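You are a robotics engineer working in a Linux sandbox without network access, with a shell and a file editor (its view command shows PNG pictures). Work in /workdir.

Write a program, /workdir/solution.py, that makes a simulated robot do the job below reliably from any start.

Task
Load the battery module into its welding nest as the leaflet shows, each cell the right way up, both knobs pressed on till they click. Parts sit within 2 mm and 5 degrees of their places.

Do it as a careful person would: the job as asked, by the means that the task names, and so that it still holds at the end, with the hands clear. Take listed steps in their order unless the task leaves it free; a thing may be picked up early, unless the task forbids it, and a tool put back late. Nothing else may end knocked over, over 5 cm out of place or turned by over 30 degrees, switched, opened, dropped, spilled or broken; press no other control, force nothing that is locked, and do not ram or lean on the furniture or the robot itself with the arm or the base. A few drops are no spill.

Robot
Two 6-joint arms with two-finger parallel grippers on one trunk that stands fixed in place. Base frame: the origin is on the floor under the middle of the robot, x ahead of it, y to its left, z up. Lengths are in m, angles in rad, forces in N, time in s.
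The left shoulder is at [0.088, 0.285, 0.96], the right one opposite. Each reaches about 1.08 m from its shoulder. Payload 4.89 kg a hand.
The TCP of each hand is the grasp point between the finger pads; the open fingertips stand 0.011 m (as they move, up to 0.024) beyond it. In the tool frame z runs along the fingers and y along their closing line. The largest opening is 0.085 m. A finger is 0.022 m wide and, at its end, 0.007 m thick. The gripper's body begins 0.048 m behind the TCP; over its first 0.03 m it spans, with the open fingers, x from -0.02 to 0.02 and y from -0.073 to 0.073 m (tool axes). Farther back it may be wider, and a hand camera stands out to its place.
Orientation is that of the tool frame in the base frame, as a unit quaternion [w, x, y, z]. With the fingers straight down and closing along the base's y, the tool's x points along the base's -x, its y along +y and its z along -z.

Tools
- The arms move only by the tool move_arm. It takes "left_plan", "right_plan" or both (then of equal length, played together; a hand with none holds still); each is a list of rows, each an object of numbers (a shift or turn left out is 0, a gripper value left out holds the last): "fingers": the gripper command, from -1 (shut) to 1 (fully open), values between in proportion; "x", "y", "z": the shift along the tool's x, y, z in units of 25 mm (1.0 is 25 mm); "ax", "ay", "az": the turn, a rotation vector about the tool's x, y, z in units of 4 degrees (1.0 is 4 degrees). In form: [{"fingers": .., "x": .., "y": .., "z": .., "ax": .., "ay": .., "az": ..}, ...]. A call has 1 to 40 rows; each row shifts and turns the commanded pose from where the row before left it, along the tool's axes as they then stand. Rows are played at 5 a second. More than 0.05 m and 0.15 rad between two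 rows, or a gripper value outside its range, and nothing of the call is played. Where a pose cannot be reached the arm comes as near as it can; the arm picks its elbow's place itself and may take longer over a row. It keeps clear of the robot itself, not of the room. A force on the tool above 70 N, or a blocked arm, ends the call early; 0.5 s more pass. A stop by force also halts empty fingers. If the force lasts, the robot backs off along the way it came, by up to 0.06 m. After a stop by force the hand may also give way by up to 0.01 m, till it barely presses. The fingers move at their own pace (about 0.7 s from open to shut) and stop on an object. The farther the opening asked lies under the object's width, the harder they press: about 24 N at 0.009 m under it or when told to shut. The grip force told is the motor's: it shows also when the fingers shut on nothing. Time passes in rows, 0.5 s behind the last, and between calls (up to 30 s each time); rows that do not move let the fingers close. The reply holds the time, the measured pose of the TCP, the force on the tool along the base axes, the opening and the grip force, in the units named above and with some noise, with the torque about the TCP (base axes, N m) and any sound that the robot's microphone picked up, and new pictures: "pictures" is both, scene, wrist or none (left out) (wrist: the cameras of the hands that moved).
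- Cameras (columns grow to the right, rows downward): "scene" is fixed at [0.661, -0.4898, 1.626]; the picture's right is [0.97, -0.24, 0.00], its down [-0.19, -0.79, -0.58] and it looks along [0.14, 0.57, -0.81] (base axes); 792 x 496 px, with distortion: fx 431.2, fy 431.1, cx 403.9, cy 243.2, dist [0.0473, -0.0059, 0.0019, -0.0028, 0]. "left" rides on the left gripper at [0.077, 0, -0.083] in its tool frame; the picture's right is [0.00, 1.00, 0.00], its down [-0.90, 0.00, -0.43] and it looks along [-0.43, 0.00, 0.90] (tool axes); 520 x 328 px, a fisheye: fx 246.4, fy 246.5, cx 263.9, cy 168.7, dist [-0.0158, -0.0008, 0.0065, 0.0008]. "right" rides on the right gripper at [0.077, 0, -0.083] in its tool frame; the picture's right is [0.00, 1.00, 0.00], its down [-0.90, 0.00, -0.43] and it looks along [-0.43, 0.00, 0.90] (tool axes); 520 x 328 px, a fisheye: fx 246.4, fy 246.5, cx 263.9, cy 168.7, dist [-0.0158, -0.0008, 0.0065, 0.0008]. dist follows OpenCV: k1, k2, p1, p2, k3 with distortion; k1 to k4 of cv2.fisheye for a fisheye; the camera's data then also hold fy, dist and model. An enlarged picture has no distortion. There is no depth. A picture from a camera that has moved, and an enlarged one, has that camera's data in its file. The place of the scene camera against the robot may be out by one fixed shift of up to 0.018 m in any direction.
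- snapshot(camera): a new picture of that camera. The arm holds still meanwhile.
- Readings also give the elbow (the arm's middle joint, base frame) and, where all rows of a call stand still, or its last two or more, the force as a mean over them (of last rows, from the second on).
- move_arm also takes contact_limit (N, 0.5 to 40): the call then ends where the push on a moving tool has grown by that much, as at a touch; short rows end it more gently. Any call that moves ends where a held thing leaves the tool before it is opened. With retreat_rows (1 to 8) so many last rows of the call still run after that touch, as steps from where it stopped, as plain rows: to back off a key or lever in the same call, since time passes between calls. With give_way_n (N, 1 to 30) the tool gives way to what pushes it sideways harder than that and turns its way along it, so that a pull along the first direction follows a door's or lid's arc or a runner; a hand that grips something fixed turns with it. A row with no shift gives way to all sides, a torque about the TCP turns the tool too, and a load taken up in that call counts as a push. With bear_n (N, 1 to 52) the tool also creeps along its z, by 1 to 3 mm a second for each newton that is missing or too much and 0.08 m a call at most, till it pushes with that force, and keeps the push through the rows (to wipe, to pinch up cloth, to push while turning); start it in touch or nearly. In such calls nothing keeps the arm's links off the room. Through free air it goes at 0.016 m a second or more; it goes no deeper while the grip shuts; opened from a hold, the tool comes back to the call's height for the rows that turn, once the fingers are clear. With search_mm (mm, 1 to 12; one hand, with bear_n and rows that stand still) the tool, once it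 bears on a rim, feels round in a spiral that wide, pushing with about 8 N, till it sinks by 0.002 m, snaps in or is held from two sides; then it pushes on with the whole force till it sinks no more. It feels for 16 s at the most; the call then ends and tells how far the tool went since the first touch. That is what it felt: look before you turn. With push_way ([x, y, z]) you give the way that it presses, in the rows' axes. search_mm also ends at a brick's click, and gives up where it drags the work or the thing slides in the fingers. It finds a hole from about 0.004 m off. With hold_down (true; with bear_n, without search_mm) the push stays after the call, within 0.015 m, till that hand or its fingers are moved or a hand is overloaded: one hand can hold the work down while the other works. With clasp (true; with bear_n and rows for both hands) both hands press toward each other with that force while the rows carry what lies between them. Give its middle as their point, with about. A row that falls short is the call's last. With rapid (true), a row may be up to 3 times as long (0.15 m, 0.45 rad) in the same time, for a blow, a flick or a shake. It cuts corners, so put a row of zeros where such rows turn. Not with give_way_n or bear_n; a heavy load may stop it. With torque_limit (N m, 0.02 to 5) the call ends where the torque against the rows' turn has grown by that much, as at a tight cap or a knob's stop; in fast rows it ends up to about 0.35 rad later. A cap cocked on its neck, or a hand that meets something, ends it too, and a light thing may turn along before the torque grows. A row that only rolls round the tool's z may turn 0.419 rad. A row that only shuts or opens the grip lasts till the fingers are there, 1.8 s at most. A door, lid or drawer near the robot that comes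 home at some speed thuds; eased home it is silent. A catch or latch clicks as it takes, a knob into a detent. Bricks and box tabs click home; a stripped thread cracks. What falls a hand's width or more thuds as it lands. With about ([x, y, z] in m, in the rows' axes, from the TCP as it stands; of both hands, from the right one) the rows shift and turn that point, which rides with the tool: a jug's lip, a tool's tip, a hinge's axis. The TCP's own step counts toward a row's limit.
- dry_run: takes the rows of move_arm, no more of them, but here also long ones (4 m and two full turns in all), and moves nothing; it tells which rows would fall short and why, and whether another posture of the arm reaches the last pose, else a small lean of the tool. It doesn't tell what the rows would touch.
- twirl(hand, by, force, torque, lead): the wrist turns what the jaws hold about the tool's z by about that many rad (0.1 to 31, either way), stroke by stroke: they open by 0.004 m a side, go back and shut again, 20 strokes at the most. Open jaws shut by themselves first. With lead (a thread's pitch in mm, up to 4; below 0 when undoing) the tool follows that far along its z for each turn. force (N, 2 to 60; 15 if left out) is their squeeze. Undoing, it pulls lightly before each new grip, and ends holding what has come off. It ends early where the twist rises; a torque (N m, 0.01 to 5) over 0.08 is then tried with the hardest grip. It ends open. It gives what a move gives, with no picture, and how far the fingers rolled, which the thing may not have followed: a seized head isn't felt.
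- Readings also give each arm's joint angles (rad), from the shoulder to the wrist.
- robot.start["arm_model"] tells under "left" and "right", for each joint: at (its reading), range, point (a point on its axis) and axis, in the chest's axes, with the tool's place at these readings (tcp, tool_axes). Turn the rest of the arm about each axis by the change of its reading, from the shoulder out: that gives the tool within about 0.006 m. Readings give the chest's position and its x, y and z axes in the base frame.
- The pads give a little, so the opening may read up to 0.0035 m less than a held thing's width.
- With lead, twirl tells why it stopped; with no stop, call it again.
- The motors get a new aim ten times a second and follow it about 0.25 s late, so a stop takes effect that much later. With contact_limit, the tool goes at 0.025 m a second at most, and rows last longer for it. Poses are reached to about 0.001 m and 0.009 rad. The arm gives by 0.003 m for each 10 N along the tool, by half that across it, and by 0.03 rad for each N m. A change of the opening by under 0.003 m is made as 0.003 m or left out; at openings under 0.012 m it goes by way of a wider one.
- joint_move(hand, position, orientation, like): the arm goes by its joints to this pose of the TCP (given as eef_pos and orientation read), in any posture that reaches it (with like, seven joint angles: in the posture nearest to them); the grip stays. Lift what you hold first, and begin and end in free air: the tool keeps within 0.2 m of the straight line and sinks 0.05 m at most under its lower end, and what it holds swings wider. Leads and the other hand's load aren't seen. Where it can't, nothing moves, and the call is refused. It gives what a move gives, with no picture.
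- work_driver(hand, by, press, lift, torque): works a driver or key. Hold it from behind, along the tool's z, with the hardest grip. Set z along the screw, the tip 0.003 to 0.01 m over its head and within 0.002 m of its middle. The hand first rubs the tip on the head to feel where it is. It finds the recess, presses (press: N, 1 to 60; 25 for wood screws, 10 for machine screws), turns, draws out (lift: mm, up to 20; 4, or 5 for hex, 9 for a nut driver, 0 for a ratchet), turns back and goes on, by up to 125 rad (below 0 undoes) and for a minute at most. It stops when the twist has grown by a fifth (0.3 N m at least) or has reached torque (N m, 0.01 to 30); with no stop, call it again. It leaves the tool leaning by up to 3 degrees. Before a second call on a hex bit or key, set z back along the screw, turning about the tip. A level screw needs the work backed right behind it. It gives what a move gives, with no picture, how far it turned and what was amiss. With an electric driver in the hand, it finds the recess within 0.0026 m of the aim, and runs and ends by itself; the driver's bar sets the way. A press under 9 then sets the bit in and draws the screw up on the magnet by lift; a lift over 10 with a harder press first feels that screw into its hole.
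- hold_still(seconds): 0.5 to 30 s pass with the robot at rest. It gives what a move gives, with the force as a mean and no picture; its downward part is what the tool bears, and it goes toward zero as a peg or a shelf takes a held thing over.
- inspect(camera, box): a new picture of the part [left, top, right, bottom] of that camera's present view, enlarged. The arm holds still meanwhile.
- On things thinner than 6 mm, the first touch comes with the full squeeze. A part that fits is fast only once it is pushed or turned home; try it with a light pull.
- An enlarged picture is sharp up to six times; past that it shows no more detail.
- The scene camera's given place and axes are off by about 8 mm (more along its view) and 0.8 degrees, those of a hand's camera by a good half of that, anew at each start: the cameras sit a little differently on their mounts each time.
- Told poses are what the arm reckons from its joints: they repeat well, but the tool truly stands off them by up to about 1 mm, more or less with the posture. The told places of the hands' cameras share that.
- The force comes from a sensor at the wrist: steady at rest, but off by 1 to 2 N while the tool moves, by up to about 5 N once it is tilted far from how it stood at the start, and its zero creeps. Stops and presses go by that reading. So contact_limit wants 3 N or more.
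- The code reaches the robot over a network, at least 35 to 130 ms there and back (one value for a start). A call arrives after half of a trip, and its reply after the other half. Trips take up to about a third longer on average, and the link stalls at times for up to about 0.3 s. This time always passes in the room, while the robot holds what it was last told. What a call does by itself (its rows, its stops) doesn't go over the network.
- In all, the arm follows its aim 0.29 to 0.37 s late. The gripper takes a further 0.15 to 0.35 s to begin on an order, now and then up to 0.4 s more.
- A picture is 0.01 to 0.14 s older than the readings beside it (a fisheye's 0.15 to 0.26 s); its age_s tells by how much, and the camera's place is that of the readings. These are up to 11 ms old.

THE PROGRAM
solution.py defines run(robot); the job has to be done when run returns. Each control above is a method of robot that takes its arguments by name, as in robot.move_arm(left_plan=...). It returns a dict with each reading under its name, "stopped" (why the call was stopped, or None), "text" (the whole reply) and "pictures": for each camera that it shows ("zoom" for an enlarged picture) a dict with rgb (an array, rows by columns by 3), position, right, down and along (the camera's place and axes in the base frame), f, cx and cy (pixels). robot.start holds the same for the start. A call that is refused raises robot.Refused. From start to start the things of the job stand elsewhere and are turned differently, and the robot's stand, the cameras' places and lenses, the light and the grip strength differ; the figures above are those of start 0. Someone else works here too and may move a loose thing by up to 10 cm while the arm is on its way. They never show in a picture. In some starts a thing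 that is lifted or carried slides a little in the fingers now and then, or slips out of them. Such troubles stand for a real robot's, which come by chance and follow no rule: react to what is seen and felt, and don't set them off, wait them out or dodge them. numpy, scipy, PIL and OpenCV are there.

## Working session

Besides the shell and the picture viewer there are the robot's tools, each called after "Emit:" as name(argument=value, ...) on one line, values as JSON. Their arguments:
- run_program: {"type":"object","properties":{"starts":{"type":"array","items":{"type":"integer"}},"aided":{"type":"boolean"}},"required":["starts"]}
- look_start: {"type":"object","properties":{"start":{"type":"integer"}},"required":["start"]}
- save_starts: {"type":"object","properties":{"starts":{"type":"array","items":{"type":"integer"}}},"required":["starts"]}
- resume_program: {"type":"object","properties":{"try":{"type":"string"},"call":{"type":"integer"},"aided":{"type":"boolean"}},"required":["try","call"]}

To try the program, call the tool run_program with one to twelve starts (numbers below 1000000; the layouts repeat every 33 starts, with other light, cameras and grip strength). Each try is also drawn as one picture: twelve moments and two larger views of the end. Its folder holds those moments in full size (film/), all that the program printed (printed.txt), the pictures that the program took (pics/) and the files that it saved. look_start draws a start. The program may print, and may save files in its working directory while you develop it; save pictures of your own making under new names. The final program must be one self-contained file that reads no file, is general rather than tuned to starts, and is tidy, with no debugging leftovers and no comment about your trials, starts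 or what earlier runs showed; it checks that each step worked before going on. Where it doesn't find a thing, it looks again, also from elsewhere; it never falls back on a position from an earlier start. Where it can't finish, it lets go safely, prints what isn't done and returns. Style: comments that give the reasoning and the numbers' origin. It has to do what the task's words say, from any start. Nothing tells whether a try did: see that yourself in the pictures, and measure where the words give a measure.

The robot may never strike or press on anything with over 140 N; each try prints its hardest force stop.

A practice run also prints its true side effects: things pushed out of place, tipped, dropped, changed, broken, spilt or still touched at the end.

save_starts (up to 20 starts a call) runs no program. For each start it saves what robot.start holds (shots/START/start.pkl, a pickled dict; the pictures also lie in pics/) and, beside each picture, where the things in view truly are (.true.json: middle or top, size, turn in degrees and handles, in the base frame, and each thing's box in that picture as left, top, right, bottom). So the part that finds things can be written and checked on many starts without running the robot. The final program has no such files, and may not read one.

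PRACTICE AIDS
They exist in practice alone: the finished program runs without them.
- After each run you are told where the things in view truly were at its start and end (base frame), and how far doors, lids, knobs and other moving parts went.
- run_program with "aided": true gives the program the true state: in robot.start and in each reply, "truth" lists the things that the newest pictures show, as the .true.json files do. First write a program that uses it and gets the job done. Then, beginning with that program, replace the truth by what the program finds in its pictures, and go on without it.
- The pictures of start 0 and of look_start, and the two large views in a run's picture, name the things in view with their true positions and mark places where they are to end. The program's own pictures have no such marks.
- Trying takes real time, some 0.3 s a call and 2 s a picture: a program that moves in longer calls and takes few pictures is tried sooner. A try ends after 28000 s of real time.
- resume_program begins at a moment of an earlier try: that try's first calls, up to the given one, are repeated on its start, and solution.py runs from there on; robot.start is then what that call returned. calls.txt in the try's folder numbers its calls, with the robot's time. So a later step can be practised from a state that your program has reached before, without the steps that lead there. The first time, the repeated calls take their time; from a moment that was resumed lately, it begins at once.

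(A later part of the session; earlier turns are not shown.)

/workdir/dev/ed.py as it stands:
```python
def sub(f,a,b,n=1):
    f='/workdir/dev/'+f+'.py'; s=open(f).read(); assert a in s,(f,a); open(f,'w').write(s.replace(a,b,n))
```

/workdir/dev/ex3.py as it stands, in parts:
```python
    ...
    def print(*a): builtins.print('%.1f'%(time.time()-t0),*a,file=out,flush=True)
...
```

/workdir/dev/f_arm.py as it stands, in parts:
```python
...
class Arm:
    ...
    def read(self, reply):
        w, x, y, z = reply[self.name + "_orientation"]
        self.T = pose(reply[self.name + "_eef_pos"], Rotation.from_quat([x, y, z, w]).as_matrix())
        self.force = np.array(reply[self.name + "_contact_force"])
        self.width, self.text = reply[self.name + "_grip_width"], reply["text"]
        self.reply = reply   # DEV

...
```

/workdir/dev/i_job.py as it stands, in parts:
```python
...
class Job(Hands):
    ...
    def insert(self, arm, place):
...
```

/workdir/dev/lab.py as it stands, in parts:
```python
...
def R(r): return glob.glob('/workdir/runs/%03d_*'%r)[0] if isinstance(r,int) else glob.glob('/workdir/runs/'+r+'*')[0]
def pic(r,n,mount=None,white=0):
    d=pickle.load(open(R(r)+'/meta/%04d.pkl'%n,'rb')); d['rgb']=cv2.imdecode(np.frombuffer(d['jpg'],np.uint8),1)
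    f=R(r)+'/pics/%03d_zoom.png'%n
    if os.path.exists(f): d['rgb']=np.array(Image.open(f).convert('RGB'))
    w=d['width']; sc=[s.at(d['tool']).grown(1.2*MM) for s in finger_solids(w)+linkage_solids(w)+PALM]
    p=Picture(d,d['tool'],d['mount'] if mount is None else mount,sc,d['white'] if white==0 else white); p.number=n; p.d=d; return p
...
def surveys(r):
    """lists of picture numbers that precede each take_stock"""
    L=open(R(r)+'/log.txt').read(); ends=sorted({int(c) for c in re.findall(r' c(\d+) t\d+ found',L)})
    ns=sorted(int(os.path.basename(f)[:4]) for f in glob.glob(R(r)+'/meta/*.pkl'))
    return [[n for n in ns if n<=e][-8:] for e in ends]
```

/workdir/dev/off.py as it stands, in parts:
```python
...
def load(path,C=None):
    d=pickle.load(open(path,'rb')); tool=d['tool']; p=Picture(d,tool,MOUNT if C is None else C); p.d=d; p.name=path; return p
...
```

```bash
cd /workdir && cat dev/a_geom.py dev/z_dev.py dev/build.py dev/fake.py dev/lab.py dev/u3.py dev/v.py dev/ed.py; ls runs
```

```text
import functools
import itertools

import cv2
import numpy as np
from scipy.spatial.transform import Rotation

MM = 0.001
DEG = np.pi / 180
EX, EY, EZ = np.eye(3)


# ----------------------------------------------------------------------------------------------
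# Poses are 4 x 4 matrices.
# ----------------------------------------------------------------------------------------------

def pose(p=(0, 0, 0), rotation=None):
    T = np.eye(4)
    T[:3, 3] = p
    if rotation is not None:
        T[:3, :3] = rotation
    return T


def turn(vector):
    return Rotation.from_rotvec(np.array(vector, float)).as_matrix()


def turn_vector(rotation):
    return Rotation.from_matrix(rotation).as_rotvec()


def shift(x=0.0, y=0.0, z=0.0):
    return pose((x, y, z))


def spin(axis, angle):
    return pose(rotation=turn(np.asarray(axis) * angle))


def inv(T):
    return pose(-T[:3, :3].T @ T[:3, 3], T[:3, :3].T)


def apply(T, points):
    return np.asarray(points, float) @ T[:3, :3].T + T[:3, 3]


def nudge(T, step):
    """T after a small step (shift, turn) in its own axes."""
    return T @ pose(step[:3], turn(step[3:]))


def offset(A, B):
    """The step that nudges A onto B."""
    D = inv(A) @ B
    return np.r_[D[:3, 3], turn_vector(D[:3, :3])]


def unit(v):
    v = np.asarray(v, float)
    return v / np.maximum(np.linalg.norm(v, axis=-1, keepdims=True), 1e-12)


def wrap(angle):
    return (angle + np.pi) % (2 * np.pi) - np.pi


def yaw_of(T):
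    return np.arctan2(T[1, 0], T[0, 0])


def tilt_of(T):
    return np.arccos(np.clip(T[2, 2], -1, 1))


def flat(x, y, z, yaw=0.0):
    return pose((x, y, z), turn(EZ * yaw))


def raised(T, height):
    return shift(z=height) @ T


def apart(A, B):
    return np.linalg.norm(A[:3, 3] - B[:3, 3])


def pointing_down(heading, pitch=0.0):
    """Tool orientation whose x (the camera's side) has this heading; pitch lifts the camera's side."""
    return spin(EZ, heading) @ spin(EX, np.pi) @ spin(EY, pitch)


class Kinematics:
    """Closed-form model of one arm (three parallel joints between a vertical one and a wrist)."""

    def __init__(self, model, chest):
        points, axes = np.array(model["point"]), np.array(model["axis"])
        self.side = np.sign(axes[0, 2])
        self.foot = np.asarray(chest) + np.r_[points[0, :2], points[1, 2]]
        across = axes[1]
        in_plane = lambda v: np.linalg.norm(v - (v @ across) * across)
        self.upper = in_plane(points[3] - points[1])
        self.fore = in_plane(points[4] - points[3])
        self.wrist = abs((points[6] - points[5]) @ axes[5])
        self.hand = abs((np.array(model["tcp"]) - points[5]) @ axes[6])
        self.aside = (points[5] - points[0]) @ across
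        self.limits = np.delete(np.array(model["range"]), 2, axis=0) + [0.1, -0.1]
        self.limits[2, 0] = 0.42   # a nearly straight elbow tracks badly; this costs 2 cm of reach
        self.limits[4] = 0.3, np.pi - 0.3   # stay off the wrist's singular postures

    def plane(self, q0):
        a = self.side * q0
        return np.array([np.cos(a), np.sin(a), 0]), np.array([-np.sin(a), np.cos(a), 0])

    def links(self, q):
        """Elbow, the wrist's three joints, and the tool's pose."""
        u, v = self.plane(q[0])
        elbow = self.foot + self.upper * (np.sin(q[1]) * u + np.cos(q[1]) * EZ)
        first = elbow + self.fore * (np.sin(q[1] + q[2]) * u + np.cos(q[1] + q[2]) * EZ)
        dip = q[1] + q[2] - q[3]
        e = np.cos(dip) * u - np.sin(dip) * EZ
        second = first + self.aside * v
        third = second + self.wrist * e
        z = -(np.cos(dip) * EZ + np.sin(dip) * u) * np.sin(q[4]) + self.side * np.cos(q[4]) * v
        x = -e * np.cos(q[5]) - self.side * np.sin(q[5]) * np.cross(z, e)
        return elbow, first, second, third, pose(third + self.hand * z, np.c_[x, np.cross(z, x), z])

    def forward(self, q):
        return self.links(q)[-1]

    def joints(self, T, slack=0.0):
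        """Elbow-up joint angles for a tool pose, or None where it is out of reach."""
        x, z = T[:3, 0], T[:3, 2]
        w = T[:3, 3] - self.hand * z - self.foot
        r = np.hypot(w[0], w[1])
        if r < 0.25:
            return None
        q0 = self.side * (np.arctan2(w[1], w[0]) - np.arcsin(self.aside / r))
        u, v = self.plane(q0)
        q4 = np.arccos(np.clip(self.side * z @ v, -1, 1))
        dip = np.arctan2(-z @ u, -z[2])
        e = np.cos(dip) * u - np.sin(dip) * EZ
        a, b = (w - self.wrist * e) @ u, (w - self.wrist * e)[2]
        c = (a * a + b * b - self.upper ** 2 - self.fore ** 2) / (2 * self.upper * self.fore)
        if abs(c) > 1:
            return None
        q2 = np.arccos(c)
        q1 = np.arctan2(a, b) - np.arctan2(self.fore * np.sin(q2), self.upper + self.fore * c)
        q5 = self.side * np.arctan2(np.cross(-e, x) @ z, -e @ x)
        q = np.array([q0, q1, q2, q1 + q2 - dip, q4, q5])
        if np.any(q < self.limits[:, 0] - slack) or np.any(q > self.limits[:, 1] + slack):
            return None
        return q


# ---- development only ----
import pickle, time, base64, os
RESUME = None
STOP_AT = None
_T0 = time.time()
_S = dict(calls=0, t=0.0, pics=0, log=None, start=None)


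def note(*a):
    if _S['log'] is None:
        _S['log'] = open('log.txt', 'w')
    print('%4d c%d t%.0f' % (time.time() - _T0, _S['calls'], _S['t']), *a, file=_S['log'], flush=True)


def where(T):
    return '(%.1f %.1f %.1f) yaw %.1f tilt %.1f' % (*(T[:3, 3] / MM), yaw_of(T) / DEG, tilt_of(T) / DEG)


def step_text(s):
    return '[%.1f %.1f %.1f | %.2f %.2f %.2f]' % (*(s[:3] / MM), *(s[3:] / DEG))


def grip_text(s):
    T = s.tool()
    return 'G(%.0f %.0f %.0f) pitch %.0f heading %.0f open %.0f gap %.1f cost %.2f+%.2f' % (
        *(s.grip.G[:3, 3] / MM), np.arcsin(np.clip(T[2, 0], -1, 1)) / DEG, yaw_of(T) / DEG, s.grip.opening / MM, s.gap / MM, s.grip.cost, s.cost)


class _Watch:
    def __init__(self, robot):
        self._robot, self.start, self.Refused = robot, robot.start, robot.Refused
        if RESUME:
            saved = pickle.loads(base64.b64decode(RESUME))
            self.start = {**robot.start, **saved['start']}
            _S['calls'] = saved['calls']
        _S['start'] = {k: self.start[k] for k in ('arm_model', 'chest position')}
        _S['start']['pictures'] = {h: {k: (np.zeros(v.shape[:2] + (0,)) if k == 'rgb' else v) for k, v in self.start['pictures'][h].items()} for h in ('left', 'right')}

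    def __getattr__(self, name):
        def call(**kw):
            reply = getattr(self._robot, name)(**kw)
            _S['calls'] += 1
            _S['t'] = reply.get('t', _S['t'])
            return reply
        return call


def watch(robot):
    return _Watch(robot)


def note_move(arm, rows, limits):
    r, h = arm.reply, arm.name
    known = ('t:', 'left_', 'right_', 'chest', 'left joints', 'right joints')
    extra = ' / '.join(l for l in r['text'].splitlines() if l.strip() and not l.startswith(known))
    note('  ', h[0], '%dr' % rows, limits or '', '(%.1f %.1f %.1f)' % tuple(arm.T[:3, 3] / MM), 'err', step_text(offset(arm.aim, arm.T)),
         'F', r[h + '_contact_force'], 'M', r[h + '_wrist_torque'], 'w %.1f' % (arm.width / MM), r[h + '_finger_force'], extra[:400], 'STOP' if r['stopped'] else '')


def note_picture(arm, picture, reply):
    d = reply['pictures']['zoom']
    picture.number = _S['calls']
    os.makedirs('meta', exist_ok=True)
    pickle.dump(dict(f=d['f'], cx=d['cx'], cy=d['cy'], tool=picture.tool, mount=picture.mount, white=picture.white, width=arm.width, hand=arm.name,
                     jpg=cv2.imencode('.jpg', np.asarray(d['rgb']), [cv2.IMWRITE_JPEG_QUALITY, 97])[1].tobytes()), open('meta/%04d.pkl' % picture.number, 'wb'))


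def note_fit(label, fit, guess):
    sets = getattr(fit, 'sets', [])
    note('fit', label, fit.shape.name, 'score %.2f merit %.2f n %d' % (fit.score, fit.merit, fit.count), 'moved', step_text(offset(guess, fit.T)),
         'err', step_text(np.minimum(fit.error, 1)), where(fit.T), 'pics', [m.picture.number for m in sets])
    os.makedirs('fits', exist_ok=True)
    for m in sets:
        p = m.picture
        im = np.clip(np.maximum(p.image, 0) ** 0.7 * 200, 0, 255).astype(np.uint8)
        ok = m.found & (np.abs(m.miss(fit.T)) < 0.3 * MM + 0.5 * m.pixel)
        for a, o in zip(p.pixels(apply(fit.T, m.point)), ok):
            cv2.circle(im, tuple(int(round(v * 16)) for v in a), 18, (0, 255, 0) if o else (255, 0, 255), -1, cv2.LINE_AA, 4)
        cv2.putText(im, '%d %s %.2f' % (p.number, label, fit.score), (4, 16), 0, 0.55, (255, 255, 0), 2)
        cv2.imwrite('fits/%04d_%s.jpg' % (p.number, label), im[..., ::-1])
    pickle.dump(dict(shape=fit.shape.name, T=fit.T, guess=guess, pics=[m.picture.number for m in sets]), open('meta/%04d_%s.fit' % (_S['calls'], label), 'wb'))


_SHAPES = {s.name: s for s in (NEST, LEAFLET, TRAY, RAILS, PLATE, LOWER, UPPER, MASK, BRIDGE, TERMINAL, CELL, KNOB)}


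def checkpoint(job):
    b = job.bench
    state = dict(calls=_S['calls'], start=_S['start'], front=b.front, things=[(t.shape.name, t.T, t.state, t.certainty) for t in b.things],
                 arms=[dict(mount=a.mount, white=a.white, nest=a.nest, T=a.T) for a in job.arms],
                 plus=[p.T[2, 2] > 0 for p in job.places[2:7]], placed=[b.things.index(p.thing) if p.thing else None for p in job.places])
    os.makedirs('meta', exist_ok=True)
    pickle.dump(state, open('meta/%04d.state' % _S['calls'], 'wb'))
    todo = [i for i, p in enumerate(job.places) if not p.thing]
    note('=== checkpoint', job.places[todo[0]].name if todo else 'end')
    if STOP_AT is not None and todo and todo[0] >= STOP_AT:
        raise Impasse('dev stop')


def restore(job, state=None):
    if not RESUME and not state:
        return False
    state = state or pickle.loads(base64.b64decode(RESUME))
    job.bench.front = state['front']
    job.bench.things = []
    for name, T, s, c in state['things']:
        job.bench.things.append(Thing(_SHAPES[name], T, s))
        job.bench.things[-1].certainty = c
    for a, d in zip(job.arms, state['arms']):
        a.__dict__.update({k: v for k, v in d.items() if k != 'T' or not RESUME})
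    job.places = places(state['plus'])
    for p, i in zip(job.places, state['placed']):
        p.thing = None if i is None else job.bench.things[i]
    return True
import sys, base64, re
names='a_geom b_shape c_parts d_vision e_finding f_arm g_plan h_hands i_job'.split()
args=dict(a.split('=') if '=' in a else (a,1) for a in sys.argv[1:])
s=''.join(open(f'/workdir/dev/{n}.py').read() for n in names)
if 'final' in args:
    s=s.replace('''        if not restore(job):   # DEV
            job.prepare()   # DEV
''','''        job.prepare()
''')
    s=''.join(l for l in s.splitlines(True) if not l.rstrip().endswith('# DEV'))
else:
    z=open('/workdir/dev/z_dev.py').read()
    if 'resume' in args: z=z.replace('RESUME = None','RESUME = %r'%base64.b64encode(open(args['resume'],'rb').read()).decode())
    if 'stop' in args: z=z.replace('STOP_AT = None','STOP_AT = '+args['stop'])
    s+=z
compile(s,'solution.py','exec')
open(args.get('out','/workdir/solution.py'),'w').write(s)
print(len(s.splitlines()),'lines')
# offline: a Job on saved things, with a robot that only integrates rows
import sys, os, pickle, time
os.makedirs('/tmp/off',exist_ok=True); os.chdir('/tmp/off')
for f in 'a_geom b_shape c_parts d_vision e_finding f_arm g_plan h_hands i_job z_dev'.split(): exec(compile(open(f'/workdir/dev/{f}.py').read(),f,'exec'))
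np.set_printoptions(precision=2,suppress=True,linewidth=160)
class Fake:
    Refused=RuntimeError
    def __init__(s,n=2): s.start=pickle.load(open(f'/workdir/shots/{n}/start.pkl','rb'))
def job_for(n):
    j=Job(Fake(n)); j.bench.front=0.586
    j.bench.things=[Thing(_SHAPES[a],T,s) for a,T,s in pickle.load(open(f'/workdir/dev/things{n}.pkl','rb'))]
    j.places=places([1,0,1,0,1])
    for a in j.arms: a.T=a.home; a.nest=j.bench.nest
    return j
def job_from(path):
    j=Job(Fake()); restore(j,pickle.load(open(path,'rb')))
    return j
def dry(j):
    for p in j.places:
        if p.thing: continue
        t=time.time()
        try: thing,st=j.choose(p)
        except Mishap as m: print(p.name,m); continue
        if not st:
            st=j.detour(thing,p); print(p.name,'DETOUR',st and [s.arm.name[0]+' '+grip_text(s) for s in st],st and where(st[1].T),'%.1fs'%(time.time()-t))
            if st: thing.T=st[1].T; thing,st=j.choose(p)
        if st:
            print(p.name[:14].ljust(14),' || '.join(s.arm.name[0]+' '+grip_text(s)[(0 if i==0 or st[0].arm is not st[1].arm else grip_text(s).index('head')):] for i,s in enumerate(st)),'%.1fs'%(time.time()-t))
            if st[0].arm is not st[1].arm:
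                t=time.time(); e=meeting(st[0].arm,st[1].arm,p.shape,st[0].grip,st[1].grip,j.bench.solids()); print('     meet',e and (e[0].T[:3,3],e[0].T[:3,2],e[0].arm.model.joints(e[0].tool()),e[1].arm.model.joints(e[1].tool())),'%.1fs'%(time.time()-t))
        else: print(p.name,'NO WAY')
        thing.T=j.bench.nest@p.T; thing.state='placed'; p.thing=thing
if __name__=='__main__' and sys.argv[0].endswith('fake.py'):
    for n in sys.argv[1:]: print('==',n); dry(job_for(int(n)) if n.isdigit() else job_from('/workdir/'+n))
# offline helpers on run folders
exec(open('/workdir/dev/fake.py').read().split("if __name__")[0])
import glob, re
from PIL import Image
def R(r): return glob.glob('/workdir/runs/%03d_*'%r)[0] if isinstance(r,int) else glob.glob('/workdir/runs/'+r+'*')[0]
def pic(r,n,mount=None,white=0):
    d=pickle.load(open(R(r)+'/meta/%04d.pkl'%n,'rb')); d['rgb']=cv2.imdecode(np.frombuffer(d['jpg'],np.uint8),1)
    f=R(r)+'/pics/%03d_zoom.png'%n
    if os.path.exists(f): d['rgb']=np.array(Image.open(f).convert('RGB'))
    w=d['width']; sc=[s.at(d['tool']).grown(1.2*MM) for s in finger_solids(w)+linkage_solids(w)+PALM]
    p=Picture(d,d['tool'],d['mount'] if mount is None else mount,sc,d['white'] if white==0 else white); p.number=n; p.d=d; return p
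def fitrec(r,n,label): 
    d=pickle.load(open(R(r)+'/meta/%04d_%s.fit'%(n,label),'rb')); d['shape']=_SHAPES.get(d['shape']); return d
def overlay(p,items,scale=1,screens=(),gamma=0.7):
    im=np.clip(np.maximum(p.image,0)**gamma*200,0,255).astype(np.uint8)
    im=cv2.resize(im,None,fx=scale,fy=scale,interpolation=cv2.INTER_CUBIC) if scale!=1 else im.copy()
    for shape,T in items:
        m=Matches(p,shape,T,0.7*MM,screens)
        if not m.count: continue
        u=p.pixels(apply(T,m.point)); ok=m.found&(np.abs(m.miss(T))<0.3*MM+0.5*m.pixel)
        for a,o in zip(u,ok): cv2.circle(im,tuple(int(round(v*16)) for v in (a+0.5)*scale-0.5),18,(0,255,0) if o else (255,0,255),-1,cv2.LINE_AA,4)
    return im
def crop(p,shape,T,size=400,screens=(),pad=1.25,draw=True):
    u=p.pixels(shape.skin(T,1)); c=(u.min(0)+u.max(0))/2; h=(u.max(0)-u.min(0)).max()/2*pad; k=size/2/h
    im=overlay(p,[(shape,T)]*draw,k,screens); M=np.float32([[1,0,size/2-c[0]*k],[0,1,size/2-c[1]*k]]); return cv2.warpAffine(im,M,(size,size))
def show(ims,cols,out='/workdir/view/a.png'):
    h=max(i.shape[0] for i in ims);w=max(i.shape[1] for i in ims)
    W=np.zeros((h*((len(ims)+cols-1)//cols),w*cols,3),np.uint8)
    for k,i in enumerate(ims): W[(k//cols)*h:(k//cols)*h+i.shape[0],(k%cols)*w:(k%cols)*w+i.shape[1]]=i
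    Image.fromarray(W).save(out)
def surveys(r):
    """lists of picture numbers that precede each take_stock"""
    L=open(R(r)+'/log.txt').read(); ends=sorted({int(c) for c in re.findall(r' c(\d+) t\d+ found',L)})
    ns=sorted(int(os.path.basename(f)[:4]) for f in glob.glob(R(r)+'/meta/*.pkl'))
    return [[n for n in ns if n<=e][-8:] for e in ends]
exec(open('/workdir/dev/lab.py').read())
j=job_from(R(12)+'/meta/0178.state'); P=[pic(12,n) for n in surveys(12)[0]]
t=time.time(); j.bench.take_stock(P); print(time.time()-t); print(open('log.txt').read()[-500:])
dry(j)
# montage of fit overlays: v.py RUN cols scale patterns...
import sys,glob
from PIL import Image
d=glob.glob('/workdir/runs/'+sys.argv[1]+'*')[0]; cols=int(sys.argv[2]); sc=float(sys.argv[3]); F=[]
for a in sys.argv[4:]:
    F+=sorted(glob.glob(d+'/fits/%04d_*'%int(a))) if a.isdigit() else glob.glob(d+'/pics/%03d_zoom.png'%int(a[1:])) if a[0]=='p' and a[1:].isdigit() else sorted(glob.glob(d+'/fits/*_%s.jpg'%a))
ims=[Image.open(f).convert('RGB') for f in F]; ims=[i.resize((int(i.width*sc),int(i.height*sc)),Image.LANCZOS) for i in ims]
w=max(i.width for i in ims);h=max(i.height for i in ims); W=Image.new('RGB',(w*cols,h*((len(ims)+cols-1)//cols)))
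for k,i in enumerate(ims): W.paste(i,((k%cols)*w,(k//cols)*h))
W.save('/workdir/view/a.png')
def sub(f,a,b,n=1):
    f='/workdir/dev/'+f+'.py'; s=open(f).read(); assert a in s,(f,a); open(f,'w').write(s.replace(a,b,n))
002_start1
004_start1
005_start1
006_start1
007_start1
008_start1
009_start10
009_start15
009_start2
009_start20
009_start29
009_start6
010_start20
011_start20
012_start20
```

```bash
cd /workdir && export OPENBLAS_NUM_THREADS=1 && grep -n "found\|MISHAP\|checkpoint" runs/012_start20/log.txt | cut -c1-150 | tail -60; python3 dev/u3.py 2>&1 | cut -c1-200 | tail -40; grep found /tmp/off/log.txt | cut -c1-150
```

```text
1: 155 c103 t0 === checkpoint cell 3 of the back row
21: 182 c117 t260 === checkpoint cell 4 of the back row
30: 193 c124 t278 MISHAP cell 4 of the back row the battery cell slipped out of the fingers
41: 212 c142 t304 found upper cell frame (826.2 -510.6 750.5) yaw -89.9 tilt 1.7 score 0.94 merit 0.94 sure 0.23
42: 213 c142 t304 found welding mask (708.8 125.7 741.2) yaw -83.8 tilt 0.3 score 0.76 merit 0.76 sure inf
43: 215 c142 t304 found battery cell (915.7 74.1 739.9) yaw -0.0 tilt 0.1 score 0.80 merit 0.75 sure inf
44: 215 c142 t304 found battery cell (879.8 -16.6 740.0) yaw 0.0 tilt 0.1 score 0.89 merit 0.74 sure inf
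45: 215 c142 t304 found battery cell (893.4 -112.0 740.0) yaw 0.0 tilt 0.3 score 0.73 merit 0.73 sure inf
46: 215 c142 t304 found battery cell (879.7 35.2 740.0) yaw -0.0 tilt 0.1 score 0.85 merit 0.71 sure inf
47: 215 c142 t304 found battery cell (826.1 35.1 740.0) yaw -0.0 tilt 0.1 score 0.84 merit 0.70 sure inf
48: 215 c142 t304 found battery cell (825.9 87.0 740.0) yaw 0.0 tilt 0.0 score 0.79 merit 0.66 sure inf
49: 216 c142 t304 found bridge bus bar (675.1 -21.5 740.1) yaw 119.5 tilt 0.0 score 0.93 merit 0.92 sure 0.16
50: 216 c142 t304 found bridge bus bar (648.2 -164.5 740.0) yaw 173.0 tilt 0.0 score 0.62 merit 0.61 sure 0.21
51: 217 c142 t304 found terminal bus bar (924.9 -201.4 740.0) yaw 24.5 tilt 0.0 score 0.94 merit 0.87 sure 0.49
52: 217 c142 t304 found knob (689.9 -261.5 740.0) yaw -0.0 tilt 0.0 score 0.90 merit 0.90 sure inf
53: 217 c142 t304 found knob (628.0 -449.5 740.0) yaw -0.0 tilt 0.0 score 0.74 merit 0.74 sure inf
64: 246 c160 t334 found upper cell frame (826.2 -510.6 750.5) yaw -89.9 tilt 1.7 score 0.94 merit 0.94 sure 0.20
65: 247 c160 t334 found welding mask (707.5 126.2 741.3) yaw -83.8 tilt 0.5 score 0.83 merit 0.83 sure inf
66: 249 c160 t334 found battery cell (915.2 74.2 740.2) yaw 0.0 tilt 0.5 score 0.85 merit 0.78 sure inf
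67: 249 c160 t334 found battery cell (893.4 -112.0 740.0) yaw 0.0 tilt 0.3 score 0.73 merit 0.73 sure inf
68: 249 c160 t334 found battery cell (882.3 34.9 740.0) yaw 0.0 tilt 0.1 score 0.88 merit 0.73 sure inf
69: 249 c160 t334 found battery cell (828.0 35.0 740.0) yaw -0.0 tilt 0.1 score 0.86 merit 0.72 sure inf
70: 249 c160 t334 found battery cell (882.0 -16.6 739.9) yaw -0.0 tilt 0.1 score 0.86 merit 0.72 sure inf
71: 249 c160 t334 found battery cell (826.4 87.0 740.0) yaw -0.0 tilt 0.0 score 0.84 merit 0.70 sure inf
72: 250 c160 t334 found bridge bus bar (676.0 -21.2 740.1) yaw 119.3 tilt 0.0 score 0.96 merit 0.95 sure 0.15
73: 250 c160 t334 found bridge bus bar (649.4 -164.2 740.1) yaw 173.0 tilt 0.0 score 0.78 merit 0.77 sure 0.24
74: 251 c160 t334 found terminal bus bar (926.7 -202.3 740.0) yaw 24.7 tilt 0.0 score 0.83 merit 0.77 sure 0.91
75: 252 c160 t334 found knob (689.7 -262.1 740.0) yaw -0.0 tilt 0.0 score 0.84 merit 0.84 sure inf
76: 252 c160 t334 found knob (630.7 -449.6 740.0) yaw 0.0 tilt 0.0 score 0.76 merit 0.76 sure inf
87: 283 c178 t364 found upper cell frame (826.2 -510.6 750.5) yaw -89.9 tilt 1.7 score 0.94 merit 0.94 sure 0.20
88: 284 c178 t364 found welding mask (708.8 125.7 741.2) yaw -83.8 tilt 0.3 score 0.76 merit 0.76 sure inf
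89: 287 c178 t364 found battery cell (915.7 74.1 739.9) yaw -0.0 tilt 0.1 score 0.80 merit 0.75 sure inf
90: 287 c178 t364 found battery cell (893.4 -112.0 740.0) yaw 0.0 tilt 0.3 score 0.73 merit 0.73 sure inf
91: 287 c178 t364 found battery cell (881.0 -16.2 740.0) yaw 0.0 tilt 0.0 score 0.86 merit 0.72 sure inf
92: 287 c178 t364 found battery cell (826.0 35.3 740.0) yaw 0.0 tilt 0.1 score 0.84 merit 0.70 sure inf
93: 287 c178 t364 found battery cell (879.8 35.2 740.0) yaw -0.0 tilt 0.1 score 0.84 merit 0.70 sure inf
94: 287 c178 t364 found battery cell (826.2 87.1 739.9) yaw 0.0 tilt 0.0 score 0.65 merit 0.55 sure inf
95: 289 c178 t364 found bridge bus bar (676.0 -21.2 740.1) yaw 119.3 tilt 0.0 score 0.96 merit 0.95 sure 0.14
96: 289 c178 t364 found bridge bus bar (649.7 -164.0 740.0) yaw 173.5 tilt 0.0 score 0.72 merit 0.71 sure 0.20
97: 290 c178 t364 found terminal bus bar (926.7 -202.3 740.0) yaw 24.7 tilt 0.0 score 0.83 merit 0.77 sure 1.19
98: 291 c178 t364 found knob (689.7 -262.1 740.0) yaw -0.0 tilt 0.0 score 0.84 merit 0.84 sure inf
99: 291 c178 t364 found knob (631.1 -449.9 740.0) yaw 0.0 tilt 0.0 score 0.82 merit 0.82 sure inf
100: 291 c178 t364 === checkpoint cell 4 of the back row
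128: 357 c200 t433 === checkpoint cell 5 of the back row
148: 385 c214 t462 === checkpoint cell 1 of the front row
168: 411 c228 t493 === checkpoint cell 2 of the front row
177: 428 c235 t519 MISHAP cell 2 of the front row stopped in row 31 (left hand): the arm was blocked (forearm on something outside); the commanded pos
45.52412128448486
 0.66 sure inf
   4 c0 t0 found battery cell (825.9 87.0 740.0) yaw 0.0 tilt 0.0 score 0.76 merit 0.63 sure inf
   4 c0 t0 found bridge bus bar (673.8 -21.9 740.1) yaw 119.4 tilt 0.0 score 0.69 merit 0.68 sure 0.05
   6 c0 t0 found knob (689.9 -261.4 739.9) yaw -0.0 tilt 0.1 score 0.89 merit 0.89 sure inf
   6 c0 t0 found knob (628.0 -449.5 740.0) yaw -0.0 tilt 0.0 score 0.73 merit 0.73 sure inf
  11 c0 t0 found battery cell (867.5 194.0 751.1) yaw -55.9 tilt 92.0 score 0.86 merit 0.86 sure inf

cell 4 of the  l G(0 0 81) pitch -0 heading 165 open 33 gap 0.0 cost 0.00+0.18 || r G(0 -0 -11) pitch -0 heading -90 open 33 gap 0.0 cost 0.00+0.43 0.1s
     meet (array([0.71, 0.07, 0.99]), array([ 0.25,  0.93, -0.26]), array([-0.11,  1.25,  0.6 , -0.35,  0.45, -0.32]), array([ 0.19,  0.8 ,  1.59,  3.41,  0.52, -0.49])) 1.0s
cell 5 of the  r G(3 0 82) pitch -10 heading -135 open 33 gap 0.0 cost 0.16+0.41 || r heading 90 open 33 gap 0.0 cost 0.16+0.55 0.3s
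cell 1 of the  r G(6 0 82) pitch -20 heading -135 open 33 gap 0.0 cost 0.64+0.44 || r heading -165 open 33 gap 0.0 cost 0.64+1.40 0.6s
cell 2 of the  l G(6 0 82) pitch -20 heading 165 open 33 gap 0.0 cost 0.64+0.24 || r G(3 -0 -12) pitch -10 heading -135 open 33 gap 14.0 cost 0.16+1.77 0.9s
     meet (array([0.71, 0.07, 0.94]), array([ 0.25,  0.93, -0.26]), array([-0.11,  1.02,  0.91,  0.53,  0.47,  0.4 ]), array([0.22, 0.91, 1.63, 3.77, 0.69, 1.  ])) 0.5s
cell 3 of the front row DETOUR ['l G(-16 0 30) pitch -37 heading 127 open 33 gap 0.0 cost 0.20+0.55', 'l G(-16 0 30) pitch 55 heading -90 open 33 gap 0.0 cost 0.20+0.67'] (732.0 -240.0 740.0) yaw -90.
cell 3 of the  r G(3 0 82) pitch -10 heading -150 open 33 gap 0.0 cost 0.16+0.26 || r heading -135 open 33 gap 14.0 cost 0.16+1.76 2.5s
cell 4 of the front row no battery cell was found
cell 5 of the front row no battery cell was found
upper cell fra r G(0 0 21) pitch -0 heading -90 open 68 gap 0.0 cost 0.00+0.50 || r heading -90 open 68 gap 0.0 cost 0.00+0.42 0.1s
terminal bus bar no terminal bus bar was found
left bridge bu r G(-0 0 28) pitch 0 heading -151 open 17 gap 0.0 cost 0.00+0.34 || r heading 180 open 17 gap 0.0 cost 0.00+0.66 0.0s
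middle bridge bus bar no bridge bus bar was found
welding mask   r G(0 0 28) pitch 0 heading -84 open 68 gap 0.0 cost 0.00+0.50 || r heading -90 open 68 gap 0.0 cost 0.00+0.42 0.1s
left knob      r G(0 0 35) pitch -0 heading 180 open 34 gap 0.0 cost 0.00+0.20 || r heading -150 open 34 gap 0.0 cost 0.00+0.30 0.1s
right knob     r G(0 0 35) pitch -0 heading -150 open 34 gap 0.0 cost 0.00+0.25 || r heading -165 open 34 gap 0.0 cost 0.00+0.26 0.1s
   1 c0 t0 found upper cell frame (826.3 -510.6 750.6) yaw -89.9 tilt 1.1 score 0.94 merit 0.94 sure 0.22
   2 c0 t0 found welding mask (709.0 125.9 739.8) yaw -83.9 tilt 0.4 score 0.77 merit 0.77 sure inf
   4 c0 t0 found battery cell (915.7 74.1 740.0) yaw -0.0 tilt 0.1 score 0.75 merit 0.70 sure inf
   4 c0 t0 found battery cell (880.0 35.4 740.0) yaw -0.0 tilt 0.1 score 0.81 merit 0.68 sure inf
   4 c0 t0 found battery cell (825.7 35.3 740.0) yaw 0.0 tilt 0.3 score 0.80 merit 0.66 sure inf
   4 c0 t0 found battery cell (825.9 87.0 740.0) yaw 0.0 tilt 0.0 score 0.76 merit 0.63 sure inf
   4 c0 t0 found bridge bus bar (673.8 -21.9 740.1) yaw 119.4 tilt 0.0 score 0.69 merit 0.68 sure 0.05
   6 c0 t0 found knob (689.9 -261.4 739.9) yaw -0.0 tilt 0.1 score 0.89 merit 0.89 sure inf
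   6 c0 t0 found knob (628.0 -449.5 740.0) yaw -0.0 tilt 0.0 score 0.73 merit 0.73 sure inf
  11 c0 t0 found battery cell (867.5 194.0 751.1) yaw -55.9 tilt 92.0 score 0.86 merit 0.86 sure inf
```

```bash
cd /workdir && export OPENBLAS_NUM_THREADS=1 && ls runs/012_start20/pics | tr '\n' ' ' | cut -c1-900; echo; ls runs/012_start20/meta | tr '\n' ' ' | cut -c1-1500; cat > dev/u4.py <<'E'
exec(open('/workdir/dev/lab.py').read())
print(surveys(12))
for n in surveys(12)[0]:
    d=pickle.load(open(R(12)+'/meta/%04d.pkl'%n,'rb')); a=cv2.imdecode(np.frombuffer(d['jpg'],np.uint8),1); p=pic(12,n); print(n,np.abs(a.astype(float)-p.d['rgb']).mean() if a.shape==p.d['rgb'].shape else 'shape')
E
python3 dev/u4.py
```

```text
131_zoom.json 131_zoom.png 133_zoom.json 133_zoom.png 139_zoom.json 139_zoom.png 141_zoom.json 141_zoom.png 147_zoom.json 147_zoom.png 150_zoom.json 150_zoom.png 158_zoom.json 158_zoom.png 160_zoom.json 160_zoom.png 163_zoom.json 163_zoom.png 165_zoom.json 165_zoom.png 168_zoom.json 168_zoom.png 170_zoom.json 170_zoom.png 172_zoom.json 172_zoom.png 174_zoom.json 174_zoom.png 178_zoom.json 178_zoom.png 180_zoom.json 180_zoom.png 182_zoom.json 182_zoom.png 184_zoom.json 184_zoom.png 187_zoom.json 187_zoom.png 189_zoom.json 189_zoom.png 192_zoom.json 192_zoom.png 194_zoom.json 194_zoom.png 197_zoom.json 197_zoom.png 199_zoom.json 199_zoom.png 202_zoom.json 202_zoom.png 204_zoom.json 204_zoom.png 207_zoom.json 207_zoom.png 209_zoom.json 209_zoom.png 211_zoom.json 211_zoom.png 213_zoom.json 213_zoom.png 216_zoom.json 216_zoom.png 223_zoom.json 223_zoom.png 230_zoom.json 230_zoom.png 233_zoom.

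0103.state 0105.pkl 0105_sight.fit 0110.pkl 0110_load.fit 0110_stack.fit 0112.pkl 0112_load.fit 0112_stack.fit 0117.pkl 0117.state 0117_seated.fit 0120.pkl 0120_sight.fit 0127.pkl 0129.pkl 0131.pkl 0133.pkl 0136.pkl 0138.pkl 0140.pkl 0142.pkl 0145.pkl 0147.pkl 0149.pkl 0151.pkl 0154.pkl 0156.pkl 0158.pkl 0160.pkl 0163.pkl 0165.pkl 0167.pkl 0169.pkl 0172.pkl 0174.pkl 0176.pkl 0178.pkl 0178.state 0180.pkl 0180_sight.fit 0186.pkl 0186_offer.fit 0193.pkl 0193_load.fit 0193_stack.fit 0195.pkl 0195_load.fit 0195_stack.fit 0200.pkl 0200.state 0200_seated.fit 0202.pkl 0202_sight.fit 0207.pkl 0207_load.fit 0207_stack.fit 0209.pkl 0209_load.fit 0209_stack.fit 0214.pkl 0214.state 0214_seated.fit 0216.pkl 0216_sight.fit 0221.pkl 0221_load.fit 0221_stack.fit 0223.pkl 0223_load.fit 0223_stack.fit 0228.pkl 0228.state 0228_seated.fit 0231.pkl 0231_sight.fit 
[[127, 129, 131, 133, 136, 138, 140, 142], [145, 147, 149, 151, 154, 156, 158, 160], [163, 165, 167, 169, 172, 174, 176, 178]]
127 0.0
129 0.0
131 60.90574211045365
133 53.879436637080865
136 0.0
138 0.0
140 0.0
142 0.0
```

```bash
cd /workdir && export OPENBLAS_NUM_THREADS=1 && python3 - <<'E'
import sys; sys.path.insert(0,'dev')
from ed import sub
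sub('lab',"    if os.path.exists(f): d['rgb']=np.array(Image.open(f).convert('RGB'))","""    if os.path.exists(f):
        a=np.array(Image.open(f).convert('RGB'))
        if a.shape==d['rgb'].shape and np.abs(a.astype(float)-d['rgb']).mean()<5: d['rgb']=a""")
E
python3 dev/u3.py 2>&1 | head -1; grep found /tmp/off/log.txt | cut -c1-130; python3 dev/fake.py 29 10 15 2>&1 | grep -i "==\|NO WAY\|DETOUR\|found" | cut -c1-200; python3 dev/build.py
```

```text
8.365991592407227
   1 c0 t0 found upper cell frame (826.3 -510.6 750.6) yaw -89.9 tilt 1.1 score 0.94 merit 0.94 sure 0.22
   2 c0 t0 found welding mask (709.0 125.9 739.8) yaw -83.9 tilt 0.4 score 0.77 merit 0.77 sure inf
   4 c0 t0 found battery cell (881.8 -16.6 740.0) yaw 0.0 tilt 0.1 score 0.85 merit 0.71 sure inf
   4 c0 t0 found battery cell (915.7 74.1 740.0) yaw -0.0 tilt 0.1 score 0.75 merit 0.70 sure inf
   4 c0 t0 found battery cell (880.0 35.4 740.0) yaw -0.0 tilt 0.1 score 0.81 merit 0.68 sure inf
   4 c0 t0 found battery cell (825.7 35.2 740.0) yaw -0.0 tilt 0.3 score 0.80 merit 0.66 sure inf
   4 c0 t0 found battery cell (893.0 -112.1 740.0) yaw 0.0 tilt 0.2 score 0.64 merit 0.64 sure inf
   4 c0 t0 found battery cell (825.9 87.0 740.0) yaw 0.0 tilt 0.0 score 0.76 merit 0.63 sure inf
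   5 c0 t0 found bridge bus bar (675.1 -21.5 740.0) yaw 119.4 tilt 0.0 score 0.90 merit 0.89 sure 0.15
   5 c0 t0 found bridge bus bar (648.2 -164.5 740.0) yaw 173.0 tilt 0.0 score 0.61 merit 0.60 sure 0.20
   6 c0 t0 found terminal bus bar (926.6 -202.3 740.0) yaw 24.7 tilt 0.0 score 0.81 merit 0.75 sure 0.43
   6 c0 t0 found knob (689.9 -261.5 740.0) yaw -0.0 tilt 0.0 score 0.90 merit 0.90 sure inf
   6 c0 t0 found knob (628.0 -449.5 740.0) yaw -0.0 tilt 0.0 score 0.73 merit 0.73 sure inf
   8 c0 t0 found battery cell (867.5 194.0 751.1) yaw -55.9 tilt 92.0 score 0.86 merit 0.86 sure inf
== 29
terminal bus bar no terminal bus bar was found
== 10
lower cell frame DETOUR ['r G(-27 0 25) pitch 28 heading -36 open 68 gap 0.0 cost 1.77+1.84', 'r G(-27 0 25) pitch 30 heading -90 open 68 gap 0.0 cost 1.77+0.43'] (636.0 -129.4 740.0) yaw -89.9 tilt 0
terminal bus bar no terminal bus bar was found
== 15
terminal bus bar no terminal bus bar was found
middle bridge bus bar DETOUR None None 0.2s
middle bridge bus bar NO WAY
1968 lines
```

Emit:
run_program(starts=[29])

```text
start 29: the program ran to its end; ended at 608 s after 261 calls; force stops 0; side effects: none; picture: runs/013_start29/film.png
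truly, at the start (base frame, m): insulating plate middle [0.735, -0.31, 0.752], turned -90.0 degrees; lower cell frame middle [0.869, -0.29, 0.779], turned 120.0 degrees; upper cell frame middle [0.736, 0.027, 0.748], turned 87.0 degrees; battery cell middle [0.828, 0.339, 0.775], turned -90.0 degrees; battery cell middle [1.005, 0.306, 0.775], turned 31.0 degrees; battery cell middle [0.828, 0.287, 0.775], turned -90.0 degrees; battery cell middle [0.933, 0.212, 0.775], turned 30.0 degrees; battery cell middle [0.828, 0.235, 0.775], turned -90.0 degrees; battery cell middle [0.882, 0.235, 0.775], turned -90.0 degrees; battery cell middle [0.828, 0.183, 0.775], turned -90.0 degrees; battery cell middle [0.882, 0.183, 0.775], turned -90.0 degrees; battery cell middle [0.828, 0.131, 0.775], turned -90.0 degrees; battery cell middle [0.882, 0.131, 0.775], turned -90.0 degrees; bridge bus bar middle [0.644, 0.047, 0.746], turned -115.0 degrees; bridge bus bar middle [0.943, 0.151, 0.746], turned -15.0 degrees; terminal bus bar middle [0.908, -0.038, 0.746], turned 15.0 degrees
truly, at the end (base frame, m): insulating plate middle [0.835, -0.04, 0.757], turned 90.0 degrees; lower cell frame middle [0.835, -0.04, 0.788], turned 90.0 degrees; upper cell frame middle [0.835, -0.04, 0.825], turned -90.0 degrees; battery cell middle [0.848, 0.012, 0.794], turned -136.0 degrees; battery cell middle [0.822, -0.092, 0.794], turned -14.0 degrees; battery cell middle [0.848, -0.014, 0.794], turned -59.0 degrees; battery cell middle [0.822, -0.066, 0.794], turned 80.0 degrees; battery cell middle [0.848, -0.066, 0.794], turned -31.0 degrees; battery cell middle [0.822, -0.014, 0.794], turned 0.0 degrees; battery cell middle [0.848, -0.092, 0.794], turned -135.0 degrees; battery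 cell middle [0.822, -0.04, 0.794], turned -115.0 degrees; battery cell middle [0.848, -0.04, 0.794], turned -45.0 degrees; battery cell middle [0.822, 0.012, 0.794], turned -6.0 degrees; bridge bus bar middle [0.644, 0.047, 0.746], turned -115.0 degrees; bridge bus bar middle [0.943, 0.151, 0.746], turned -15.0 degrees; terminal bus bar middle [0.908, -0.038, 0.746], turned 15.0 degrees
no way was found to bring the terminal bus bar to its place
```

```bash
cd /workdir; grep -v "^ *[0-9]* c[0-9]* t[0-9]*    [lr] " runs/013_start29/log.txt | grep "checkpoint\|MISHAP\|IMPASSE\|seated\|height\|found" | cut -c1-170 | awk '{print}' | tail -75
```

```text
  47 c28 t39 found nest (836.8 -38.8 755.2) yaw -89.9 tilt 0.0 score 0.72 merit 0.72 sure inf
  48 c28 t39 found leaflet (1038.7 -131.3 742.9) yaw -88.8 tilt 60.6 score 0.98 merit 0.98 sure inf
  48 c28 t39 found insulating plate (736.3 -309.6 750.6) yaw -90.0 tilt 0.4 score 1.00 merit 1.00 sure inf
  49 c28 t39 found upper cell frame (734.9 26.8 742.5) yaw 87.0 tilt 1.3 score 0.90 merit 0.85 sure 0.15
  51 c28 t39 found lower cell frame (870.8 -289.1 750.2) yaw -60.1 tilt 1.0 score 0.94 merit 0.91 sure inf
  52 c28 t39 found welding mask (694.2 271.5 740.5) yaw -91.0 tilt 0.1 score 0.99 merit 0.93 sure inf
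  52 c28 t39 found cell tray (854.7 235.7 740.3) yaw -89.9 tilt 0.0 score 0.85 merit 0.74
  52 c28 t39 found rails (831.2 -309.3 740.0) yaw -0.0 tilt 0.0 score 0.95 merit 0.66
  55 c28 t39 found battery cell (827.7 131.5 739.9) yaw -0.0 tilt 0.0 score 1.00 merit 0.94 sure inf
  55 c28 t39 found battery cell (1004.5 306.9 740.0) yaw -0.0 tilt 0.1 score 0.75 merit 0.75 sure inf
  55 c28 t39 found battery cell (828.2 287.1 740.0) yaw 0.0 tilt 0.1 score 0.89 merit 0.74 sure inf
  55 c28 t39 found battery cell (932.9 211.9 740.0) yaw 0.0 tilt 0.4 score 0.72 merit 0.72 sure inf
  55 c28 t39 found battery cell (827.2 338.9 740.0) yaw 0.0 tilt 0.0 score 0.83 merit 0.69 sure inf
  55 c28 t39 found battery cell (881.7 235.0 740.0) yaw 0.0 tilt 0.1 score 0.81 merit 0.68 sure inf
  55 c28 t39 found battery cell (827.8 235.2 740.0) yaw 0.0 tilt 0.1 score 0.79 merit 0.65 sure inf
  55 c28 t39 found battery cell (827.5 182.3 740.0) yaw -0.0 tilt 0.1 score 0.78 merit 0.64 sure inf
  55 c28 t39 found battery cell (881.5 182.0 740.0) yaw 0.0 tilt 0.0 score 0.78 merit 0.64 sure inf
  55 c28 t39 found battery cell (881.3 130.5 740.0) yaw -0.0 tilt 0.1 score 0.74 merit 0.61 sure inf
  55 c28 t39 found bridge bus bar (942.8 151.2 740.1) yaw 164.6 tilt 0.0 score 0.91 merit 0.90 sure 0.17
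  55 c28 t39 found bridge bus bar (643.2 47.1 740.1) yaw 65.7 tilt 0.0 score 0.82 merit 0.81 sure 0.16
  56 c28 t39 found terminal bus bar (909.4 -37.9 740.0) yaw 15.5 tilt 0.0 score 0.98 merit 0.91 sure 0.49
  57 c28 t39 found knob (765.1 -177.3 740.0) yaw -0.0 tilt 0.0 score 0.71 merit 0.71 sure inf
  57 c28 t39 found knob (760.0 -95.9 740.0) yaw 0.0 tilt 0.0 score 0.71 merit 0.71 sure inf
  90 c41 t74 === checkpoint insulating plate
 137 c52 t114 height 3.0 gap 2.0 off [-0.5 0.1 -0.1 | -0.04 0.11 -0.11]
 141 c55 t117 fit seated insulating plate score 0.92 merit 0.88 n 146 moved [-0.2 -0.0 -0.3 | -0.02 0.03 -0.04] err [0.3 0.1 0.6 | 1.17 0.52 0.10] (835.1 -40.3 755.6) yaw
 141 c55 t117 === checkpoint lower cell frame
 176 c67 t145 height -0.2 gap 0.0 off [-0.3 0.3 -0.1 | -0.12 0.01 0.04]
 184 c70 t149 fit seated lower cell frame score 0.92 merit 0.87 n 321 moved [-0.3 -0.2 -0.4 | -0.05 -0.08 -0.03] err [0.2 0.2 0.5 | 0.48 0.36 0.10] (835.0 -40.5 759.3) ya
 184 c70 t149 === checkpoint cell 1 of the back row
 220 c82 t180 height 0.3 gap 0.0 off [0.2 -0.4 -0.0 | -0.10 -0.07 0.40]
 227 c85 t184 fit seated battery cell score 0.96 merit 0.75 n 73 moved [0.0 -0.3 0.3 | -0.10 0.17 -0.00] err [0.9 0.4 1.7 | 0.36 0.87 1.50] (848.0 12.1 759.8) yaw 119.8 t
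 227 c85 t184 === checkpoint cell 2 of the back row
 287 c104 t234 height -1.2 gap 0.0 off [-0.6 -0.3 0.1 | -0.32 -0.18 -0.21]
 293 c107 t238 fit seated battery cell score 0.82 merit 0.71 n 96 moved [-0.0 0.2 0.8 | -0.03 -0.10 0.00] err [0.8 0.2 1.4 | 0.38 1.31 1.50] (847.8 -13.7 828.9) yaw -105.
 293 c107 t238 === checkpoint cell 3 of the back row
 325 c118 t263 height 0.2 gap 0.0 off [-0.1 -0.0 0.0 | 0.18 0.07 -0.03]
 331 c121 t267 fit seated battery cell score 0.95 merit 0.79 n 82 moved [0.2 0.2 0.3 | 0.03 0.47 -0.00] err [0.8 0.3 1.6 | 0.31 0.90 1.50] (848.0 -39.8 760.0) yaw -90.4 t
 331 c121 t267 === checkpoint cell 4 of the back row
 396 c141 t323 height -1.0 gap 0.0 off [-0.6 0.1 0.1 | 0.20 0.15 0.48]
 402 c144 t326 fit seated battery cell score 0.83 merit 0.72 n 96 moved [0.2 0.1 1.0 | 0.16 0.16 0.00] err [0.7 0.2 1.4 | 0.38 1.32 1.50] (848.1 -66.1 828.9) yaw -90.4 ti
 402 c144 t326 === checkpoint cell 5 of the back row
 434 c156 t357 height 0.4 gap 0.0 off [0.5 -0.5 -0.2 | -0.03 -0.34 -0.05]
 438 c159 t361 fit seated battery cell score 0.96 merit 0.75 n 72 moved [0.1 0.3 0.6 | -0.14 0.24 -0.00] err [0.9 0.4 1.6 | 0.38 0.89 1.50] (847.7 -92.1 760.3) yaw 104.7 
 438 c159 t361 === checkpoint cell 1 of the front row
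 467 c170 t388 height 13.7 gap 14.0 off [0.0 -0.4 -0.0 | 0.11 0.15 0.17]
 471 c173 t392 fit seated battery cell score 0.95 merit 0.79 n 82 moved [0.2 -0.0 0.2 | -0.08 0.44 0.00] err [0.8 0.3 1.7 | 0.29 0.86 1.50] (821.6 11.7 760.0) yaw -150.3 
 471 c173 t392 === checkpoint cell 2 of the front row
 524 c192 t443 height 13.8 gap 14.0 off [0.7 0.2 -0.1 | 0.03 0.22 -0.12]
 529 c195 t447 fit seated battery cell score 0.81 merit 0.70 n 96 moved [0.1 0.2 1.1 | 0.01 -0.01 0.00] err [0.7 0.2 1.4 | 0.37 1.30 1.50] (822.2 -13.7 828.9) yaw -135.3 
 529 c195 t447 === checkpoint cell 3 of the front row
 562 c207 t478 height 14.4 gap 14.0 off [0.6 -0.2 -0.1 | -0.11 -0.16 0.08]
 567 c210 t482 fit seated battery cell score 0.92 merit 0.72 n 73 moved [0.2 0.1 0.4 | -0.10 0.50 0.00] err [0.9 0.4 1.8 | 0.36 0.87 1.50] (821.8 -40.0 760.1) yaw 119.7 t
 567 c210 t482 === checkpoint cell 4 of the front row
 621 c229 t532 height 14.2 gap 14.0 off [-0.3 0.4 0.1 | 0.25 -0.15 0.10]
 625 c232 t536 fit seated battery cell score 0.81 merit 0.70 n 96 moved [0.1 0.1 1.1 | -0.06 0.02 0.00] err [0.7 0.2 1.4 | 0.37 1.30 1.50] (821.9 -65.8 829.1) yaw -135.3 
 625 c232 t536 === checkpoint cell 5 of the front row
 653 c244 t565 height 14.2 gap 14.0 off [0.0 -0.3 -0.0 | -0.45 0.08 -0.45]
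 658 c247 t569 fit seated battery cell score 0.96 merit 0.74 n 70 moved [0.1 -0.0 0.2 | -0.01 0.38 0.00] err [0.9 0.4 1.6 | 0.37 0.89 1.50] (821.8 -91.8 760.0) yaw 119.7 
 658 c247 t569 === checkpoint upper cell frame
 707 c258 t605 height -1.6 gap 0.0 off [0.3 0.3 0.1 | -0.15 -0.36 -0.28]
 711 c261 t608 fit seated upper cell frame score 0.93 merit 0.76 n 212 moved [-0.2 -0.1 -0.7 | 0.15 0.05 0.28] err [0.1 0.2 0.3 | 0.93 0.28 0.14] (834.8 -39.5 816.8) yaw 
 712 c261 t608 === checkpoint terminal bus bar
 712 c261 t608 IMPASSE no way was found to bring the terminal bus bar to its place
```

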